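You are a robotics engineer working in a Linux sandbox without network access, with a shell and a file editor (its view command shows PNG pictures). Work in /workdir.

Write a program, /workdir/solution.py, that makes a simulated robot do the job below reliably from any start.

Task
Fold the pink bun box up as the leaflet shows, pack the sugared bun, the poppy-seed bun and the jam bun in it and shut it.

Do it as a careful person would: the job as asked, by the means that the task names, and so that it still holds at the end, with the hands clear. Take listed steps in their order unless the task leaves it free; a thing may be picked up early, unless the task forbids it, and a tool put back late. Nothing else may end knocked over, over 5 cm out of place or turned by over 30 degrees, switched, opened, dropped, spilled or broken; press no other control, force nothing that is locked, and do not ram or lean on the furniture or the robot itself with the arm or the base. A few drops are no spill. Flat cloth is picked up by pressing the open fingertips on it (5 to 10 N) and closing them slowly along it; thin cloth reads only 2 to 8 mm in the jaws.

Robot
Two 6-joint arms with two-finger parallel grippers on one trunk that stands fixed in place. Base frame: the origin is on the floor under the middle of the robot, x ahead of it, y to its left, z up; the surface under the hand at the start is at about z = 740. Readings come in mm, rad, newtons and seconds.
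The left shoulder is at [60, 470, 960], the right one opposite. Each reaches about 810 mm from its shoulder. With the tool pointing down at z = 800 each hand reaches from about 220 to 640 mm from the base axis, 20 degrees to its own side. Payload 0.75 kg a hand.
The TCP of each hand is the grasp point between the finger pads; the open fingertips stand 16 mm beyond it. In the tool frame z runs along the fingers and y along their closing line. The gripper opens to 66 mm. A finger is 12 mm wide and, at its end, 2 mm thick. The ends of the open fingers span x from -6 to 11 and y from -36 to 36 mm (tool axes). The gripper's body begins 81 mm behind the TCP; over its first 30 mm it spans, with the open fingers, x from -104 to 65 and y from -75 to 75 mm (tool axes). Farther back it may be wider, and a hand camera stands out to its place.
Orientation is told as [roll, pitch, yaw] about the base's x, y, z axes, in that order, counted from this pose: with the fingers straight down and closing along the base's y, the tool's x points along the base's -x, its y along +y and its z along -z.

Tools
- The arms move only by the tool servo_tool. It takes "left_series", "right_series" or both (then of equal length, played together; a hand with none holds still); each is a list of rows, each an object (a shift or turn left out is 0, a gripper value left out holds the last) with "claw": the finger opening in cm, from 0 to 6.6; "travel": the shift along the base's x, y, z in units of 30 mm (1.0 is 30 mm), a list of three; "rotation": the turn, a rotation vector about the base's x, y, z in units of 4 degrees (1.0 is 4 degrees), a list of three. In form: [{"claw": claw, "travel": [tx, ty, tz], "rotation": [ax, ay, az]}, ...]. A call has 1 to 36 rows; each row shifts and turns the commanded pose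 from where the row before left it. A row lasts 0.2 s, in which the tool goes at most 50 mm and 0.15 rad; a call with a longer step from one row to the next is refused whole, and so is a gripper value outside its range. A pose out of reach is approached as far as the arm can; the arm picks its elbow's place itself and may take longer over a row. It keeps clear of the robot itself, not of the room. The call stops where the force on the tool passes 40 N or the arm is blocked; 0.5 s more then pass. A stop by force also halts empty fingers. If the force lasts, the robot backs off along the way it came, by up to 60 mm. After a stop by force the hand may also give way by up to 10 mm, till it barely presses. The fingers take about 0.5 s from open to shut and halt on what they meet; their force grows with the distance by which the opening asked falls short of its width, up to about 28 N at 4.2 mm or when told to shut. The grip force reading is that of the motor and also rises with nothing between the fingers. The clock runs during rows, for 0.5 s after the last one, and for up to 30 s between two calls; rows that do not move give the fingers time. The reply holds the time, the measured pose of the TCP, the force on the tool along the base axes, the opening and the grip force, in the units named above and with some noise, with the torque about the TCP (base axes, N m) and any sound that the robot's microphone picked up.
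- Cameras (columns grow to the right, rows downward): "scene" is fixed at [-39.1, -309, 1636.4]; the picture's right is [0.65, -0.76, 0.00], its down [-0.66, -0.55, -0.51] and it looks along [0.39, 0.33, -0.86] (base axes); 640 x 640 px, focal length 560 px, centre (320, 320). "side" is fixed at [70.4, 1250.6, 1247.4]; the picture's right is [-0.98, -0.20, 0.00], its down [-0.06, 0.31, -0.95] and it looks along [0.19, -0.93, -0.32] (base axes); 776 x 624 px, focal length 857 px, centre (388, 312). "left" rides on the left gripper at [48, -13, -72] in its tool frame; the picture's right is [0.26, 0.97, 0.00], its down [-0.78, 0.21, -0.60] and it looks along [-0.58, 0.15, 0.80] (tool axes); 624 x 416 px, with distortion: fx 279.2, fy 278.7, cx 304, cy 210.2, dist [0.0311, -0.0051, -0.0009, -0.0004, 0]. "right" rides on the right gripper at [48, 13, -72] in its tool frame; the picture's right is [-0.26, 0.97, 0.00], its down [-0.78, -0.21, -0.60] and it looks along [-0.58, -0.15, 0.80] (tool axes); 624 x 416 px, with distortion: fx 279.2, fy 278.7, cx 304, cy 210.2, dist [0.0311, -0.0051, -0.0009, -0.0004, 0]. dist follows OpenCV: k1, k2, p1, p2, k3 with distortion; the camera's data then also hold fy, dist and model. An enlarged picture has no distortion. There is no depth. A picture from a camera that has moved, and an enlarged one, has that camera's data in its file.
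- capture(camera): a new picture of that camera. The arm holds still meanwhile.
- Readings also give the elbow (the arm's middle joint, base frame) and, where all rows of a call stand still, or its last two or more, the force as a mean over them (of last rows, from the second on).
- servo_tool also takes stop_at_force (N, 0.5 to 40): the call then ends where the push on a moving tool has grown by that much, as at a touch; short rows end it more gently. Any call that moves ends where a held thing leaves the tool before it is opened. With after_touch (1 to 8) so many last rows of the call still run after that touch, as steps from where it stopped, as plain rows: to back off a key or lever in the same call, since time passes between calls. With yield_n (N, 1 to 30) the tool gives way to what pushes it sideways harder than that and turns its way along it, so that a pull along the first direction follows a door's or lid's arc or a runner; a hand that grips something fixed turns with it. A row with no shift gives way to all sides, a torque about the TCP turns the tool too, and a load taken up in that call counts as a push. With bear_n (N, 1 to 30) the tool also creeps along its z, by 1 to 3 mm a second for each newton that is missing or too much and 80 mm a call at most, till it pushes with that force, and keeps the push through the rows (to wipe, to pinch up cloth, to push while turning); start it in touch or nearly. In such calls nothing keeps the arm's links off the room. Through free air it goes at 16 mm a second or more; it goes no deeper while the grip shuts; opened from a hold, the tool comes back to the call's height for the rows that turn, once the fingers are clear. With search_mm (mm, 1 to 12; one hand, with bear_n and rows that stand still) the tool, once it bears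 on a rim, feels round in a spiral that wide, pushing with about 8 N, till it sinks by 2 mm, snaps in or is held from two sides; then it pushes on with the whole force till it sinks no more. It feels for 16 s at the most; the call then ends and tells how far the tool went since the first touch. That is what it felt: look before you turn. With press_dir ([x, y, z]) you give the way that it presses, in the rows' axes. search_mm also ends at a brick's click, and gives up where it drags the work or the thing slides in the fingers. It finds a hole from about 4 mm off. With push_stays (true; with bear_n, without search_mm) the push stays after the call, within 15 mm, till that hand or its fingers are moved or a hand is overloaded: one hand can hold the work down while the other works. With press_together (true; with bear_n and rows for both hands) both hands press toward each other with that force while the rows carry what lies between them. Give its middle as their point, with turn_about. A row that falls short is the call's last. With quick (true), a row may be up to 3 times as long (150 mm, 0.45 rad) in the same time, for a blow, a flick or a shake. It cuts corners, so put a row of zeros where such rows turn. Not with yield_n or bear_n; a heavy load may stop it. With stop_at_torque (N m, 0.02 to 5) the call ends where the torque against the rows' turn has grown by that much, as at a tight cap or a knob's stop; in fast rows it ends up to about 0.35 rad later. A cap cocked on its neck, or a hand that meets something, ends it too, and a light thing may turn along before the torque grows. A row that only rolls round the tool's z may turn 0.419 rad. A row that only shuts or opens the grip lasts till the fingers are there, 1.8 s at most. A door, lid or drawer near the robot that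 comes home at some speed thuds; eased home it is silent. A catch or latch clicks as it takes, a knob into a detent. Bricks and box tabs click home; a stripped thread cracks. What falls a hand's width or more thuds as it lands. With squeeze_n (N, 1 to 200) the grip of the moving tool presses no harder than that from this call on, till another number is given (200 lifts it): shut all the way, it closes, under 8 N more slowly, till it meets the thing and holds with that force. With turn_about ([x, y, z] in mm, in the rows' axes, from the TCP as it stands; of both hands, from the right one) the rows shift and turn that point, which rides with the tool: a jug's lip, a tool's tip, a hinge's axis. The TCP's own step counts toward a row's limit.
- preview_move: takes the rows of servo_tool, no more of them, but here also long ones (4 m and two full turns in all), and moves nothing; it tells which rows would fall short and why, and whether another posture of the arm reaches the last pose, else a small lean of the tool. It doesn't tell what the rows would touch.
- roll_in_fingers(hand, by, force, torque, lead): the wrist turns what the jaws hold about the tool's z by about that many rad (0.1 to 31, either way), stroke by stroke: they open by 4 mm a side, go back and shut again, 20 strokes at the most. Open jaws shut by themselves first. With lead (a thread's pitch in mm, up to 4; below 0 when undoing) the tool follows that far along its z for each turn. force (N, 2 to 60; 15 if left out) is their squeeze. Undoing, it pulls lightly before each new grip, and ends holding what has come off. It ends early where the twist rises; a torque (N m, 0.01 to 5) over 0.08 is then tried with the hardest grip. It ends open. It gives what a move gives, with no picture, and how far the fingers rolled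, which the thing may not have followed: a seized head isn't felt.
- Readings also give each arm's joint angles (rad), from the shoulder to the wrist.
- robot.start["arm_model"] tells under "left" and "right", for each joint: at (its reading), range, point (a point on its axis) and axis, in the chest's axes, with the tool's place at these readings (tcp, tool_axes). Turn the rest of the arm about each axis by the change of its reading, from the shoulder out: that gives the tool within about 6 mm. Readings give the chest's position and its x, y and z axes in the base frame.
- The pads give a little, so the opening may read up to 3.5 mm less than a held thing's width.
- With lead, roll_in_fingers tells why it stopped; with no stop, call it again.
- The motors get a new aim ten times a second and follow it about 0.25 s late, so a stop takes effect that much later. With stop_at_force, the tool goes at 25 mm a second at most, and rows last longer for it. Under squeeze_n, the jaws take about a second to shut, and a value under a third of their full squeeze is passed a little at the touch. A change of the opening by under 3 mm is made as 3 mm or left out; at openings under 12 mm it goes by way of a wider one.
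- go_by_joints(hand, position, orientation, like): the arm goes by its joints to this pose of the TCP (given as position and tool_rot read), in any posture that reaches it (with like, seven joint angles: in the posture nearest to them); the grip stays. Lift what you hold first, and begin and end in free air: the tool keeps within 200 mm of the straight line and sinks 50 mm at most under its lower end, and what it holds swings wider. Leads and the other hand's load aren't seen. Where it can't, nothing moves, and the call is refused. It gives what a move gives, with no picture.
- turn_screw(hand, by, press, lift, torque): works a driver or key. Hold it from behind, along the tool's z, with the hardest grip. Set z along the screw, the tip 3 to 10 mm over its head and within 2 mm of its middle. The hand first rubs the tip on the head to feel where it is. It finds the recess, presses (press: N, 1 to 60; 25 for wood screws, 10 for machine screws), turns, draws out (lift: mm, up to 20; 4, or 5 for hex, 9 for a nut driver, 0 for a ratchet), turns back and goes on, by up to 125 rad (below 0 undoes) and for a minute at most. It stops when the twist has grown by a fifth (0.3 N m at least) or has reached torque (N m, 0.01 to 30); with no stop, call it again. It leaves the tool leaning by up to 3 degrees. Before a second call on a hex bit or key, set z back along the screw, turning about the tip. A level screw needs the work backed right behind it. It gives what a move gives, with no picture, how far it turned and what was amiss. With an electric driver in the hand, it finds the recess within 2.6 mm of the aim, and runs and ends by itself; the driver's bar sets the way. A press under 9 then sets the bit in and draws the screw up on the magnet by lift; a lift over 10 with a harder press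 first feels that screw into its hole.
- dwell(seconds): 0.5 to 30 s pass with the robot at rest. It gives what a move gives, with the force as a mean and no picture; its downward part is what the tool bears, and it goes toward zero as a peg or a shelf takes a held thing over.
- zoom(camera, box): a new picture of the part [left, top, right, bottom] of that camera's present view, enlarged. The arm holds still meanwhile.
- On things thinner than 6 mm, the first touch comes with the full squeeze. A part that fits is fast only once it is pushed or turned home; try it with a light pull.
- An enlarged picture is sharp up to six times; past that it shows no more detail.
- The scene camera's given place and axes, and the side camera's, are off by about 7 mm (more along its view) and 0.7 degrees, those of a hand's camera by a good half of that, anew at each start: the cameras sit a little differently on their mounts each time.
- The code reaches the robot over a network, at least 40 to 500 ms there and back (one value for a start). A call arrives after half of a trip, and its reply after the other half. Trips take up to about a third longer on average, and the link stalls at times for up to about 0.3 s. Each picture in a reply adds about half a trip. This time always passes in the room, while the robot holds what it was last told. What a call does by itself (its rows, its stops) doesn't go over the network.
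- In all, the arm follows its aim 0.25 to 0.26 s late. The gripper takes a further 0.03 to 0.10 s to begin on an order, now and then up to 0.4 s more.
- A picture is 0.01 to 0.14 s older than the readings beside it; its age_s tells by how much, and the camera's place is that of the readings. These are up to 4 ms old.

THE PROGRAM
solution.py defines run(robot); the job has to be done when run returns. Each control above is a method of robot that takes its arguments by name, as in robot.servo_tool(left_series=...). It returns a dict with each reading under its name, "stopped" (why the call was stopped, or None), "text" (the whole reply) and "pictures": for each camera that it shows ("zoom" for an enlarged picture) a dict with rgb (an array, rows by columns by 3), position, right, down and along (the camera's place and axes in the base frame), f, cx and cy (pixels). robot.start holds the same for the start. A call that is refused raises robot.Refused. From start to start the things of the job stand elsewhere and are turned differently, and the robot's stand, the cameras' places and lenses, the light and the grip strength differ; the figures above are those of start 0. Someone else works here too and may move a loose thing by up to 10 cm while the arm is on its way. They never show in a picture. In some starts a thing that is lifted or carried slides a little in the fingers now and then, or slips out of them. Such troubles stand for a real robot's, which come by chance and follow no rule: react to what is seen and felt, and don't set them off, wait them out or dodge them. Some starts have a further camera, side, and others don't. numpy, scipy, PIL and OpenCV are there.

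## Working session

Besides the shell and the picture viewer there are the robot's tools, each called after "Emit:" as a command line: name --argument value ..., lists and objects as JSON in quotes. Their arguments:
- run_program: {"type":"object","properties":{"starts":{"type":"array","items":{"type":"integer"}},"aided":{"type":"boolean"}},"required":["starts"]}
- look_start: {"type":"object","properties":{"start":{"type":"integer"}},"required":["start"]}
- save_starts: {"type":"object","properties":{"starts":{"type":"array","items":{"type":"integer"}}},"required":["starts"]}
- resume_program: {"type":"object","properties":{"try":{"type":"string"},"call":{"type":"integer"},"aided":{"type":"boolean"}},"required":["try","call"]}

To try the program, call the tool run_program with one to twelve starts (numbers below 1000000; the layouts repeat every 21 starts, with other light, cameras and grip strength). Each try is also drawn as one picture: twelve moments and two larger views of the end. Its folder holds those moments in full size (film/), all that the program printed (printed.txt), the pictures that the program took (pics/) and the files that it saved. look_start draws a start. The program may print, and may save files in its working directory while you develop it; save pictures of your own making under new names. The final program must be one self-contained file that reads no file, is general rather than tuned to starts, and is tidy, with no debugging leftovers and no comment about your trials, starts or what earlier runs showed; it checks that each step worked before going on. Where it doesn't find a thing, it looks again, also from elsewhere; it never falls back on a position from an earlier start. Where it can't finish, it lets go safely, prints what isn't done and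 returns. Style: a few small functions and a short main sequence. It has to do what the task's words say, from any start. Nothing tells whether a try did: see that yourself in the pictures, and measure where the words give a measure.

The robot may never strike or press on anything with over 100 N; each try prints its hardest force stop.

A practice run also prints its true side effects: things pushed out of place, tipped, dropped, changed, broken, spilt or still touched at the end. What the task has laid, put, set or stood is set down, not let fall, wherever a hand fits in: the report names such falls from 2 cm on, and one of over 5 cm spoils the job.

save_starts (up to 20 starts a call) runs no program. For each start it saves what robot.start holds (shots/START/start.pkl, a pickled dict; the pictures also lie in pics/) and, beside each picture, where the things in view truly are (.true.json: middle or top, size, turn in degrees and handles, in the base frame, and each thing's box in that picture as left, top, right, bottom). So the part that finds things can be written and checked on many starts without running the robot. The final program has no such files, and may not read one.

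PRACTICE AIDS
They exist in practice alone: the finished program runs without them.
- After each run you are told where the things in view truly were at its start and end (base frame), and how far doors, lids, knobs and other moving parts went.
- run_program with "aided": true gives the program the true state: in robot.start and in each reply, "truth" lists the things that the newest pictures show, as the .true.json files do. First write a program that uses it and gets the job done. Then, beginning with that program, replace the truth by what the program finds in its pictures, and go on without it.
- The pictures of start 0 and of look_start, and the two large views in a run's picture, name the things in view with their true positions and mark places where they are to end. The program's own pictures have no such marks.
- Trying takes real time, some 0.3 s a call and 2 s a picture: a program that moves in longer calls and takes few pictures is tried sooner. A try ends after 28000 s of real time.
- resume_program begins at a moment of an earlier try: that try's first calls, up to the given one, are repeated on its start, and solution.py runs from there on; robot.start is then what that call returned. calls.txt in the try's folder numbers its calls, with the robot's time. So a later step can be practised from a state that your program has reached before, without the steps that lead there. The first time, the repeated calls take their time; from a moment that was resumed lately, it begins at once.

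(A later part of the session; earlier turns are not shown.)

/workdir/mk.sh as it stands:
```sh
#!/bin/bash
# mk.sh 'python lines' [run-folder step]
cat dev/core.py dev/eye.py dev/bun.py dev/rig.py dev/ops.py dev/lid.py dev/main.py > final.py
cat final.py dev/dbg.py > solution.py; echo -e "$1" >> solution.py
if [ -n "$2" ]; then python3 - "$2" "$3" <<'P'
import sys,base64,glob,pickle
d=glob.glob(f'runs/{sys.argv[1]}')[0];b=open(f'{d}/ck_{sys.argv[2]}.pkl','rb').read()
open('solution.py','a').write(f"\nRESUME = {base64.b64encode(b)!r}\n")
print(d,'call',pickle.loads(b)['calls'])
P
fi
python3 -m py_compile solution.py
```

```bash
cd /workdir && ./mk.sh 'MAX_TROUBLES = 6' && wc -l final.py solution.py && cat final.py
```

```text
  1605 final.py
  1722 solution.py
  3327 total
from functools import partial
from itertools import product

import cv2
import numpy as np
from scipy.ndimage import map_coordinates
from scipy.spatial.transform import Rotation

# Lengths are in mm, forces in N; angles are in degrees except for joints and rotation vectors.

TABLE = 740.0
UP = np.array([0.0, 0.0, 1.0])
DOWNWARD = np.diag([-1.0, 1.0, -1.0])


class Trouble(Exception):
    """A step cannot be done or did not work."""


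def vec(*values):
    return np.array(values, float)


def unit(v):
    return v / (np.linalg.norm(v, axis=-1, keepdims=True) + 1e-12)


def rotation(v):
    return cv2.Rodrigues(np.asarray(v, float))[0]


def rotvec(R):
    return Rotation.from_matrix(R).as_rotvec()


def about(axis, degrees):
    return rotation(axis * np.radians(degrees))


def sind(degrees):
    return np.sin(np.radians(degrees))


def cosd(degrees):
    return np.cos(np.radians(degrees))


def between(a, b, degrees):
    """The direction that lies so many degrees from a toward b, the two being square to each other."""
    return a * cosd(degrees) + b * sind(degrees)


def aim(fingers, bulk):
    """The tool's axes for fingers that point one way, with the hand's bulky side toward another."""
    z = unit(fingers)
    x = unit(z * (bulk @ z) - bulk)
    return np.array([x, np.cross(z, x), z]).T


# ---------------------------------------------------------------- arms

LINKS = np.array([[0, 0, 0], [59.55, 0, 299.7], [0, 0, 200], [0, 0, 100], [0, 0, 104.7], [0, 0, 95]])
JOINT_LOW = vec(-3.0, -1.78, 0.1, -3.0, -1.8, -3.0)
JOINT_HIGH = vec(3.0, 1.2, 3.05, 3.0, 2.15, 3.0)
RELAXED = vec(0, 0, 1.5, 0, 1.5, 0)
STIFFNESS = vec(65, 280, 250, 50, 75, 25)
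TIP_X, TIP_Z = 3.8, 15.0
CLAW_STEP = 3.3
# The hand as blocks (low and high corner) in the tool's axes, from the point between the fingertips.
HAND = np.array([[[-11, -41, -14], [8, 41, 0]], [[-23, -52, -40], [14, 52, -14]], [[-34, -60, -86], [24, 60, -40]],
                 [[-32, -78, -115], [22, 78, -86]], [[22, -26, -107], [57, 26, -82]], [[-130, -26, -152], [-80, 26, -112]],
                 [[-60, -32, -240], [20, 32, -115]]], float)
HAND_CORNERS = np.array([corner for block in HAND for corner in product(*block.T)])
STAND_FRONT, STAND_TOP = 156, 884


class Pose:
    """Where the point between the fingertips is to be, with the opening and the push to exert."""

    def __init__(self, tip, R, claw=None, push=(0, 0, 0)):
        self.tip, self.R, self.claw, self.push = np.array(tip, float), R, claw, np.array(push, float)

    def moved(self, shift=(0, 0, 0), claw=None, push=(0, 0, 0)):
        return Pose(self.tip + shift, self.R, self.claw if claw is None else claw, push)

    def drawn_back(self, distance):
        return self.moved(-self.R[:, 2] * distance)

    def toward(self, other, part):
        R = rotation(rotvec(other.R @ self.R.T) * part) @ self.R
        claw = None if None in (self.claw, other.claw) else self.claw + (other.claw - self.claw) * part
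        return Pose(self.tip + (other.tip - self.tip) * part, R, claw, self.push + (other.push - self.push) * part)

    def angle_to(self, other):
        return np.degrees(np.linalg.norm(rotvec(other.R @ self.R.T)))

    def clearance(self, points):
        local = (points - self.tip) @ self.R
        return min(np.linalg.norm(local - np.clip(local, *block), axis=1).min() for block in HAND)

    def meets_stand(self):
        x, _, z = (self.tip + HAND_CORNERS @ self.R.T).T
        return ((x < STAND_FRONT) & (z < STAND_TOP)).any()


class Arm:
    """Kinematics of one arm, the errors of its readings, and the give of its joints."""

    def __init__(self, name, reply):
        self.name, self.side = name, 1 if name == 'left' else -1
        self.shoulder = vec(60, 470 * self.side, 960.2)
        self.axes = np.array([[0, 0, -1], [0, 1, 0], [0, 1, 0], [0, 0, -1], [0, 1, 0], [0, 0, -1]], float)
        self.axes[:, 2] *= self.side
        self.error = np.zeros((3, 6))
        self.bias = np.zeros(6)
        self.read(reply)
        self.aim = self.forward(self.q + self.sag(self.q))[:2]
        self.goal = self.pose()

    def read(self, reply):
        R = Rotation.from_euler('xyz', reply[self.name + '_tool_rot']).as_matrix() @ DOWNWARD
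        self.reading = np.array(reply[self.name + '_position']), R
        joints = np.delete(reply[self.name + '_joint angles'], 2)
        p, Q, J = self.forward(joints)[:3]
        miss = np.r_[(self.reading[0] - p) / 1000, rotvec(R @ Q.T) * 0.1]
        J = J * vec(1, 1, 1, 0.1, 0.1, 0.1)[:, None]
        self.q = joints + np.linalg.solve(J.T @ J + 0.01 * np.eye(6), J.T @ miss)
        self.width = reply[self.name + '_width']
        self.force = np.array(reply.get(self.name + '_mean force', reply[self.name + '_wrist_force']))

    def forward(self, q):
        p, R, points, axes = self.shoulder, np.eye(3), [], []
        for axis, angle, link in zip(self.axes, q, LINKS):
            points.append(p)
            axes.append(R @ axis)
            R = R @ rotation(axis * angle)
            p = p + R @ link
        points, axes = np.array(points), np.array(axes)
        return p, R, np.vstack([np.cross(axes, p - points).T / 1000, axes.T]), points

    def inverse(self, p, R, near):
        wrist = p - R[:, 2] * (LINKS[4, 2] + LINKS[5, 2]) - self.shoulder
        far, upper, fore = np.linalg.norm(wrist), np.linalg.norm(LINKS[1]), LINKS[2, 2] + LINKS[3, 2]
        if not 100 < far < upper + fore - 1:
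            raise Trouble(f'a pose is out of the {self.name} arm\'s reach')
        heading, slope = np.arctan2(wrist[1], wrist[0]), np.arctan2(np.hypot(*wrist[:2]), wrist[2])
        lift = slope - np.arccos((upper ** 2 + far ** 2 - fore ** 2) / (2 * upper * far))
        lift -= np.arctan2(LINKS[1, 0], LINKS[1, 2])
        dip = slope + np.arccos((fore ** 2 + far ** 2 - upper ** 2) / (2 * fore * far))
        M = (rotation([0, 0, heading]) @ rotation([0, dip, 0])).T @ R
        a, b, c = np.arctan2(M[1, 2], M[0, 2]), np.arccos(np.clip(M[2, 2], -1, 1)), np.arctan2(M[2, 1], -M[2, 0])
        options = np.array([[heading, lift, dip - lift, a, b, c], [heading, lift, dip - lift, a + np.pi, -b, c + np.pi]])
        options[:, [0, 3, 5]] *= -self.side
        options = near + (options - near + np.pi) % (2 * np.pi) - np.pi
        return options[np.argmin(np.abs(options - near).sum(1))]

    def weight(self, q):
        """Torque of the links' weight about each joint, in N m."""
        p, R, J, points = self.forward(q)
        centres = [(points[1] + points[2]) / 2, (points[2] + points[4]) / 2, points[4] * 0.45 + p * 0.55 - R[:, 0] * 12]
        torque = np.zeros(6)
        for centre, newtons, last in zip(centres, (7.8, 7.8, 8.8), (2, 3, 6)):
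            torque[:last] += (np.cross(centre - points, -UP) * J[3:].T).sum(1)[:last] * newtons / 1000
        return torque

    def sag(self, q):
        return self.bias - self.weight(q) * vec(0, 2.1, 3.0, 8, 10, 0) / 1000

    def friction(self, q):
        return (vec(3.5, 3.5, 3.5, 3, 2.5, 5) + np.abs(self.weight(q)) * vec(0, 1.25, 1.6, 0, 0, 0)) / 1000

    def correction(self, q, error=None):
        """Shift and turn from the tool's pose as read to its true one."""
        error = self.error if error is None else error
        p, _, J, _ = self.forward(q)
        twist = J @ error[0] + np.r_[error[1, 3:] + np.cross(error[1, :3], p - self.shoulder) / 1000, error[1, :3]]
        return twist[:3], rotation(twist[3:] / 1000)

    def pose(self):
        shift, turn = self.correction(self.q)
        R = turn @ self.reading[1]
        return Pose(self.reading[0] + shift + R @ vec(TIP_X, 0, TIP_Z), R, self.width)

    def joints_for(self, pose, near):
        tcp = pose.tip - pose.R @ vec(TIP_X, 0, TIP_Z)
        q = near
        for _ in range(2):
            shift, turn = self.correction(q)
            q = self.inverse(tcp - shift, turn.T @ pose.R, near)
        if (q < JOINT_LOW).any() or (q > JOINT_HIGH).any():
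            raise Trouble(f'a pose is beyond the {self.name} arm\'s joints')
        return q

    def posture(self, poses, spare=8):
        """Joints at the first pose from which the arm can follow all the poses with a little to spare, or None."""
        if any(pose.meets_stand() for pose in poses):
            return None
        poses = [pose.moved(unit(pose.tip - self.shoulder) * spare) for pose in poses]
        for flipped in (False, True):
            try:
                q = self.inverse(poses[0].tip, poses[0].R, RELAXED)
                if flipped:
                    q = (q * vec(1, 1, 1, 1, -1, 1) + vec(1, 1, 1, 2, 1, 2) * np.pi) % (2 * np.pi) - np.pi
                first = q = self.joints_for(poses[0], q)
                for before, pose in zip(poses, poses[1:]):
                    for part in np.linspace(0, 1, 3 + int(before.angle_to(pose) / 12))[1:]:
                        q = self.joints_for(before.toward(pose, part), q)
                return first
            except Trouble:
                continue
        return None

    def reaches(self, poses):
        return self.posture(poses) is not None

    def rows(self, poses):
        """Servo rows through the poses, led ahead by what friction, weight and the push take away."""
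        rows, q, lead = [], self.q, np.zeros(6)
        for pose in poses + [poses[-1], None]:
            if pose is None:
                pose, lead = poses[-1], lead * 0
            ahead = self.joints_for(pose, q)
            lead = np.where(np.abs(ahead - q) > 4e-4, np.sign(ahead - q), lead)
            q = ahead
            load = self.forward(q)[2][:3].T @ pose.push / STIFFNESS
            p, R = self.forward(q + lead * self.friction(q) + self.sag(q) + load)[:2]
            rows.append((p, R))
        claws = [poses[-1].claw] * 3
        for pose in poses[-2::-1]:
            near_start = abs(pose.claw - self.goal.claw) < CLAW_STEP
            claws.append(claws[-1] if abs(pose.claw - claws[-1]) < CLAW_STEP else self.goal.claw if near_start else pose.claw)
        self.goal, self.goal_q = poses[-1], q
        return [(*row, claw) for row, claw in zip(rows, claws[::-1])]


class Hands:
    """Moves both arms along paths of poses."""

    def __init__(self, robot):
        self.robot = robot
        self.arms = {name: Arm(name, robot.start) for name in ('left', 'right')}
        self.clicked = False

    def take(self, reply):
        for arm in self.arms.values():
            arm.read(reply)
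        self.clicked |= 'click' in reply['text'].lower()
        return reply

    def place(self, name, pose, near=RELAXED):
        """Go by the joints, which also makes the commanded pose known."""
        arm = self.arms[name]
        q = arm.joints_for(pose, near)
        p, R = arm.forward(q + arm.sag(q))[:2]
        angles = Rotation.from_matrix(R @ DOWNWARD).as_euler('xyz')
        self.take(self.robot.go_by_joints(hand=name, position=p.tolist(), orientation=angles.tolist(),
                                          like=np.insert(q, 2, 0).tolist()))
        arm.aim, arm.goal = (p, R), pose.moved(claw=arm.goal.claw)

    def sample(self, paths, step, turn):
        """Cut paths with equally many poses into steps that both hands take together."""
        last = {name: self.arms[name].goal for name in paths}
        steps = {name: [] for name in paths}
        for i in range(max(map(len, paths.values()))):
            ahead = {name: path[min(i, len(path) - 1)] for name, path in paths.items()}
            count = 1
            for name, pose in ahead.items():
                pose = ahead[name] = pose.moved(claw=last[name].claw if pose.claw is None else None, push=pose.push)
                count = max(count, np.linalg.norm(pose.tip - last[name].tip) / step, pose.angle_to(last[name]) / turn,
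                            abs(pose.claw - last[name].claw) / 22, np.linalg.norm(pose.push - last[name].push) / 5)
            count = int(np.ceil(count - 1e-6))
            for name, pose in ahead.items():
                steps[name] += [last[name].toward(pose, (k + 1) / count) for k in range(count)]
            last = ahead
        return steps

    def move(self, paths, step=25, turn=6, may_stop=False, **options):
        """Follow the paths, given by hand as a pose or a list of poses."""
        paths = {name: path if isinstance(path, list) else [path] for name, path in paths.items()}
        aims = {name: self.arms[name].rows(poses) for name, poses in self.sample(paths, step, turn).items()}
        series = {name: [] for name in aims}
        for row in zip(*aims.values()):
            shifts = [(p - self.arms[name].aim[0], rotvec(R @ self.arms[name].aim[1].T))
                      for name, (p, R, _) in zip(aims, row)]
            parts = int(max(max(np.linalg.norm(d) / 49, np.linalg.norm(w) / 0.147) for d, w in shifts)) + 1
            for name, (p, R, claw), (d, w) in zip(aims, row, shifts):
                series[name] += [{'travel': (d / 30 / parts).tolist(), 'rotation': (np.degrees(w) / 4 / parts).tolist(),
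                                  'claw': float(np.clip(claw / 10, 0, 6.6))}] * parts
                self.arms[name].aim = p, R
        for i in range(0, len(next(iter(series.values()))), 36):
            stopped = self.play({name: rows[i:i + 36] for name, rows in series.items()}, **options)
            if stopped and may_stop:
                return
            if stopped:
                raise Trouble(stopped)

    def play(self, series, **options):
        """Send rows to the arms. Gives the reason if they were not played out."""
        reply = self.take(self.robot.servo_tool(**{name + '_series': rows for name, rows in series.items()}, **options))
        stopped = reply['stopped'] or ('an arm cannot go where it has to' if 'out of reach' in reply['text'] else None)
        for arm in self.arms.values() if stopped else ():
            arm.aim, arm.goal = arm.forward(arm.q + arm.sag(arm.q))[:2], arm.pose().moved(claw=arm.goal.claw)
        return stopped

    def grip(self, name, claw, squeeze=200):
        self.arms[name].goal.claw = claw
        self.play({name: [{'claw': claw / 10}]}, squeeze_n=squeeze)

    def wait(self, seconds):
        self.take(self.robot.dwell(seconds=seconds))

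    def settle(self, paths, within=1.0, **options):
        """Move through free air, then creep up on the last poses until the readings agree."""
        self.move(paths, **options)
        for _ in range(4):
            off = {name: self.arms[name].goal for name in paths
                   if np.linalg.norm(self.arms[name].pose().tip - self.arms[name].goal.tip) > within}
            if not off:
                break
            for name in off:
                arm = self.arms[name]
                arm.bias += np.clip(arm.goal_q - arm.q, -0.01, 0.01) * 0.35
            self.move(off)


# ---------------------------------------------------------------- the box

# The blank's own frame: u runs from the front wall to the lid, v to the left.
< truncated lines 333-1255 >
...ES[side]
    raise_wall(rig, side)
    rig.let_go(far)
    path = home_path(rig.box, side)
    rig.travel(far, path[0], 40, path)
    rig.move({far: path[1:5]}, step=6)
    press_home(rig, side, path)
    pusher, presser = rig.arms[far].goal.moved(inward * 25 + UP * 10), rig.arms[side].goal
    rig.move({far: [pusher, pusher.drawn_back(90), pusher.drawn_back(95).moved(claw=34)]})
    rig.move({side: [presser.moved(), presser.moved(UP * 15), presser.moved(UP * 15).drawn_back(60)]}, step=8)
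    if not rig.hands.clicked:
        raise Trouble(f'the {side} wall does not click home')
    for crease in ('top', 'inner', 'back ear', 'front ear'):
        rig.eyes.expect(f'{side} {crease}', 90, 1)
    rig.eyes.expect('front', 90, 1)
    rig.eyes.expect('back', 87, 2)
    rig.eyes.loosen(5, 3)
    rig.check(far, f'{side} outer', 90, 78)
    rig.eyes.expect(f'{side} outer', 90, 0.5)
    rig.locked.add(side)


# ---------------------------------------------------------------- packing

# Each bun's place in the box, with the hand's pitch and its lean away from the nearer side wall.
BUN_PLACES = {'sugared': (15, 56, 18, 16), 'poppy-seed': (15, -56, 18, -15), 'jam': (-3, 0, 12, 3)}
BUN_DEPTH = 6


def find_buns(rig, wanted):
    """Look over the table from one place after another until the wanted buns have been seen."""
    found = {}
    for tip in LOOKOUTS['right']:
        rig.station('right', vec(*tip))
        for camera in ('right', 'scene'):
            picture = rig.eyes.shoot(camera)
            for kind, fit in spot_buns(picture, rig.eyes.view(picture), TABLE + PLATTER).items():
                if fit.max() > 0.4:
                    found.setdefault(kind, best_cell(fit))
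            if all(kind in found for kind in wanted):
                return found
    raise Trouble('a bun is not to be seen')


def see_bun(rig, kind, centre):
    """Where the bun is, seen from close above, or None if it is not about there."""
    picture = rig.eyes.shoot('right')
    fit = spot_buns(picture, rig.eyes.view(picture), centre[2] - BUN_HEIGHT / 2)[kind]
    fit = fit * (np.linalg.norm(BUN_GRID[..., :2] - centre[:2], axis=2) < 30)
    return np.r_[best_cell(fit)[:2], centre[2]] if fit.max() > 0.15 else None


def bun_pose(centre, ahead, pitch, lean=0):
    R = aim(between(between(-UP, np.cross(UP, ahead), lean), ahead, pitch), -ahead)
    return Pose(centre + R[:, 2] * BUN_DEPTH, R, 66)


def bun_route(box, kind, grasp):
    """From a grasp, low over the table and round the lid's wing, to the bun's place in the box."""
    u, v, pitch, lean = BUN_PLACES[kind]
    tilt = np.hypot(lean, pitch - np.degrees(np.arccos(-grasp.R[2, 2])))
    down = bun_pose(box.at(u, v, CARD + BUN_HEIGHT / 2 + 1 + 18 * sind(tilt)), vec(1, 0, 0), pitch, lean)
    lifted = grasp.moved(UP * 12).drawn_back(28)
    aside = lifted.moved((0, min(0, box.origin[1] - 250 - lifted.tip[1]), 0))
    over = [Pose(tip, down.R) for tip in (box.origin + (25, -250, 50), box.origin + (-8, -175, 88), box.at(u - 16, v, 88))]
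    route = [grasp.moved(UP * 12), lifted, aside, *over, down.drawn_back(50), down.drawn_back(14), down]
    return [pose.moved(claw=0) for pose in route]


def choose_grasp(rig, kind, buns):
    """Where the box has to stand, and the hand's heading and pitch, for the most room round a bun."""
    rim = np.array([between(vec(24, 0, 0), vec(0, 24, 0), angle) + UP * 6 for angle in range(0, 360, 20)])
    others = [centre + rim for other, centre in buns.items() if other != kind]
    box, options = Box(rig.packing_place, rig.box.angles), []
    for shift in (0, 130):
        walls = box.surface() + vec(0, shift, 0)
        for yaw, pitch in product(range(-70, 36, 15), (5, 12, 18, 25, 32, 38)):
            grasp = bun_pose(buns[kind], about(UP, yaw)[:, 0], pitch)
            path = [grasp, *bun_route(box, kind, grasp)]
            near = [grasp, grasp.drawn_back(80), *(path[2].toward(path[3], part) for part in (0, 0.3, 0.6))]
            room = min(min(pose.clearance(walls) - 6, pose.clearance(np.vstack([walls, *others])), 10) for pose in near)
            merit = room - abs(pitch - BUN_PLACES[kind][2]) / 5 - abs(yaw - 10) / 40 - shift / 40
            options.append((merit, path, box.place + (0, shift, 0), (about(UP, yaw)[:, 0], pitch)))
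    options.sort(key=lambda option: -option[0])
    return options[rig.first_in_reach('right', (option[1] for option in options))][2:]


def set_down(rig, pose):
    """Lower the bun until it stands, open the fingers a little and draw them out."""
    arm = rig.arms['right']
    rig.move({'right': pose}, step=3)
    rig.hands.grip('right', min(arm.width + 10, 66))
    rig.move({'right': [arm.goal.drawn_back(25), arm.goal.drawn_back(70).moved(UP * 15)]}, step=10)


def deliver(rig, kind, grasp):
    """Carry the gripped bun into the box; if the box is not as it should be, take it back."""
    way = bun_route(Box(rig.packing_place, rig.box.angles), kind, grasp)[:4]
    rig.move({'right': way}, step=15, turn=5)
    try:
        arrange(rig, carry, rig.packing_place, (10, 10, 5))
        way += bun_route(rig.box, kind, grasp)[4:6]
        rig.move({'right': way[4:]}, step=15, turn=5)
        rig.locate('right')
    except Trouble:
        rig.move({'right': way[::-1]}, step=15, turn=5)
        set_down(rig, grasp.moved(claw=0))
        raise
    route = bun_route(rig.box, kind, grasp)
    rig.hands.settle({'right': route[5:-1]}, step=10)
    set_down(rig, route[-1])


def pack_bun(rig, kind):
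    buns, arm = find_buns(rig, [kind]), rig.arms['right']
    if (np.abs((buns[kind] - rig.box.origin) @ rig.box.R)[:2] < (40, 90)).all():
        return
    place, hand = choose_grasp(rig, kind, buns)
    arrange(rig, carry, place, (8, 8, 4))
    grasp = bun_pose(buns[kind], *hand)
    rig.travel('right', grasp.drawn_back(50).moved(UP * 10), 20, bun_route(Box(rig.packing_place, rig.box.angles), kind, grasp))
    centre = see_bun(rig, kind, buns[kind])
    if centre is None:
        raise Trouble(f'the {kind} bun was moved')
    grasp = bun_pose(centre, *hand)
    rig.hands.settle({'right': [grasp.drawn_back(35), grasp]}, step=10)
    rig.hands.grip('right', 0, 3.5)
    rig.hands.wait(1)
    if arm.width < 38:
        raise Trouble(f'the {kind} bun is not in the fingers')
    deliver(rig, kind, grasp)
    rig.move({'right': arm.goal.moved(claw=66)})
    packed = see_bun(rig, kind, rig.box.at(*BUN_PLACES[kind][:2], CARD + BUN_HEIGHT / 2))
    rig.move({'right': Pose(rig.box.at(-18, -190, 110), arm.goal.R)}, step=35)
    if packed is None:
        raise Trouble(f'the {kind} bun is not in the box')


# ---------------------------------------------------------------- shutting

LID_BACK, LID_TILT = -6, 52
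# The lid's and the tuck's angles while the tuck is led in behind the front wall.
TUCK_IN = [(LID_TILT, angle) for angle in (*range(0, 114, 14), 118)] + [(56, 118), (60, 118), (64, 116), (68, 112)]


def wing_path(box, side):
    out, lid = box.v * SIDES[side], box.turns[NAMES.index('lid')]
    hinge = box.on('lid', 115.4 + 70, 98 * SIDES[side])
    return roll_path(hinge, out, lid[:, 2], between(-lid[:, 0], -out, 80), lid[:, 0], 42)


def lid_clamp(box, side, angle, along=70, across=70, off=2):
    """The jaws have the lid between them, coming from one side."""
    box = box.folded({'lid': angle})
    return Pose(box.on('lid', 115.4 + along, across * SIDES[side], off), wing_path(box, side)[0].R, 0)


def roll_wing(rig, side):
    path = wing_path(rig.box, side)
    rig.approach(side, path[0].drawn_back(45), 20, path + [lid_clamp(rig.box, side, angle) for angle in (0, 30, 60)])
    path = wing_path(rig.box, side)
    rig.hands.settle({side: path[0]})
    rig.move({side: path[1:]}, step=10)


def take_right_wing(rig, lid, push):
    """Lay the right wing against the lid and keep both in the jaws."""
    roll_wing(rig, 'right')
    rig.hands.grip('right', 0)
    rig.move({'right': lid_clamp(rig.box, 'right', lid).moved(push=-UP * push)})
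    rig.eyes.expect('right wing', 172, 2)


def fold_wings(rig):
    """Each hand steadies the lid while the other folds a wing. The right hand keeps its hold."""
    def steady(angle):
        return lid_clamp(rig.box, 'left', angle, 92, 84, 0)

    rig.approach('left', steady(rig.box.angles['lid']).drawn_back(85).moved(claw=50), 20, wing_path(rig.box, 'left'))
    rig.hands.settle({'left': steady(rig.box.angles['lid']).moved(claw=40)})
    rig.hands.grip('left', 0)
    rig.move({'left': [steady(LID_BACK), steady(LID_BACK).moved(push=-UP * 6)]}, step=5)
    rig.eyes.expect('lid', LID_BACK, 3)
    take_right_wing(rig, LID_BACK, 6)
    rig.let_go('left', 40, 85)
    roll_wing(rig, 'left')
    rig.hands.wait(4)
    goal, box = rig.arms['left'].goal, rig.box
    rig.move({'left': [goal.moved(-box.u * 15, 50), *(goal.moved(box.v * far - box.u * 24, 66) for far in (20, 90))]}, step=10)
    rig.check('left', 'left wing', 96, 70)


def tuck_pose(box, lid, tuck, gap=0):
    """The shut fingers touch the tuck's outer face."""
    box, R = box.folded({'lid': lid, 'tuck': tuck}), aim(between(-UP, box.u, 11), -box.u)
    normal = -box.turns[NAMES.index('tuck')][:, 2]
    return Pose(box.on('tuck', 220 + 38, -10, -CARD / 2 - gap - 4.9 * abs(normal @ R[:, 0])), R, 0, -normal * tuck / 50)


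def lead_tuck_in(rig):
    """The right hand brings the lid down while the left bends the tuck in behind the front wall."""
    box = rig.box
    rig.move({'right': [lid_clamp(box, 'right', angle) for angle in np.linspace(box.angles['lid'], LID_TILT, 5)]}, step=8, turn=4)
    rig.eyes.expect('lid', LID_TILT - 1, 3)
    rig.eyes.expect('back', 91, 1)
    rig.eyes.loosen(6, 3)
    rig.approach('left', tuck_pose(box, LID_TILT, 0, 25).moved(UP * 20), 20, [tuck_pose(box, *row) for row in TUCK_IN])
    box = rig.box
    for lid, tuck in TUCK_IN:
        pose = tuck_pose(box, lid, tuck)
        rig.move({'left': pose, 'right': lid_clamp(box, 'right', lid).moved(push=-pose.push)}, step=8, turn=4)
    rig.move({'left': [pose.moved(-box.u * 15), pose.moved(UP * 60 - box.u * 25), lid_press(box, lid, 50)],
              'right': rig.arms['right'].goal.moved()}, step=12)
    rig.eyes.expect('lid', lid - 1, 3)
    rig.eyes.expect('tuck', 105, 5)
    rig.eyes.loosen(8, 4)
    rig.locate('left')


def lid_press(box, lid, gap=0, push=0):
    box, R = box.folded({'lid': lid}), aim(between(-UP, box.u, 11), -box.u)
    return Pose(box.on('lid', 115.4 + 88, 0, -CARD / 2 - gap), R, 0, -UP * push)


def press_lid(rig):
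    """The left hand takes the lid over from the right and presses it shut."""
    box = rig.box
    rig.move({'left': lid_press(box, box.angles['lid'], 1)}, step=8)
    rig.hands.grip('right', 12)
    rig.move({'right': rig.arms['right'].goal.drawn_back(90)}, step=8)
    for lid, push in ((72, 0), (78, 1), (84, 2), (89, 3), (90, 5), (90, 8)):
        rig.move({'left': lid_press(box, lid, 0, push)}, step=4)
    rig.hands.wait(10)
    rig.move({'left': [lid_press(box, 90, 5), lid_press(box, 90, 80), lid_press(box, 90, 90).moved(claw=66)]}, step=10)
    rig.hands.wait(5)
    for crease in ('tuck', 'left wing', 'right wing'):
        rig.eyes.expect(crease, 92, 1)
    rig.eyes.loosen(4, 2)
    rig.check('left', 'lid', 90, 84)


# ---------------------------------------------------------------- the job

FIRST_EDGES = ['right inner', 'right back ear', 'front', 'left back ear']


def lift_edges(rig):
    for crease in FIRST_EDGES:
        if not raised(rig.box, crease):
            arrange(rig, drag, rig.flat_place, (6, 6, 3) if crease == FIRST_EDGES[0] else (15, 30, 8))
            pinch_up(rig, crease)


def fold_front(rig):
    arrange(rig, drag, rig.flat_place, (25, 30, 12))
    sweep_over(rig, 'left', 'front', 158, 8, SWEEP_LEANS)


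def fold_back_ear(rig, side):
    arrange(rig, drag, rig.flat_place, (25, 30, 12))
    sweep_over(rig, side, f'{side} back ear', 163, 1, SWEEP_LEANS[2:])


def steady_box(rig, side):
    """Put the box where the work on one of its sides can be done; the left side is worked with the right wall held."""
    if side == 'right':
        arrange(rig, drag, rig.flat_place, (30, 30, 12))
    else:
        arrange(rig, carry, rig.packing_place, (12, 12, 6))
        take_wall(rig, 'right', 'right', 18)


def fold_front_ear(rig, side):
    steady_box(rig, side)
    if side == 'right':
        clamp_front(rig, 'left')
    roll_ear(rig, side)


def crease_side(rig, side):
    steady_box(rig, side)
    pinch_up(rig, f'{side} inner')
    if side == 'right':
        hold(rig, 'left', 8)
    if rig.box.angles[f'{side} inner'] < 65:
        crease_inner(rig, side)
    crease_outer(rig, side)


def close_side(rig, side):
    steady_box(rig, side)
    if side == 'right':
        raise_back(rig)
    lock_wall(rig, side)


def shut_lid(rig):
    arrange(rig, carry, rig.packing_place, (15, 15, 7))
    if rig.box.angles['left wing'] < 60:
        fold_wings(rig)
    else:
        take_right_wing(rig, rig.box.angles['lid'], 0)
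    lead_tuck_in(rig)
    press_lid(rig)


def steps():
    """Each step: what it does, how, and the creases that it works on."""
    yield 'find the blank and the buns', survey, None
    yield 'lift the edges of the flaps', lift_edges, FIRST_EDGES
    yield 'fold the front wall up', fold_front, ['front']
    for side in SIDES:
        yield f'fold the {side} back ear in', partial(fold_back_ear, side=side), [f'{side} back ear']
    for side, also in (('right', ['back']), ('left', [])):
        wall = [f'{side} outer', f'{side} inner']
        yield f'fold the {side} front ear in', partial(fold_front_ear, side=side), [f'{side} front ear']
        yield f'crease the {side} side', partial(crease_side, side=side), wall
        yield f'lock the {side} wall', partial(close_side, side=side), [*also, *wall, f'{side} top']
    for kind in BUN_PLACES:
        yield f'pack the {kind} bun', partial(pack_bun, kind=kind), []
    yield 'shut the lid', shut_lid, ['lid', 'tuck', 'left wing', 'right wing']


def withdraw(rig):
    """Get both hands clear, whatever they were doing."""
    for name in (*SIDES, *SIDES):
        try:
            rig.park(name)
        except (Trouble, rig.robot.Refused):
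            continue


def attempt(rig, step, creases):
    """Do a step; after trouble, withdraw, look at the box afresh and try again. Tells whether it worked."""
    rig.trouble = None
    for _ in range(5):
        try:
            if rig.trouble and creases is not None:
                rig.review(creases)
            step(rig)
            rig.park(*SIDES)
            return True
        except (Trouble, rig.robot.Refused) as trouble:
            rig.trouble = trouble
            withdraw(rig)
    return False


def run(robot):
    rig, job = Rig(robot), list(steps())
    for index, (_, step, creases) in enumerate(job):
        if not attempt(rig, step, creases):
            print(f'Stopped: {rig.trouble}. Not done: ' + ', '.join(text for text, *_ in job[index:]) + '.')
            return
    print('The box is folded, packed and shut.')
```

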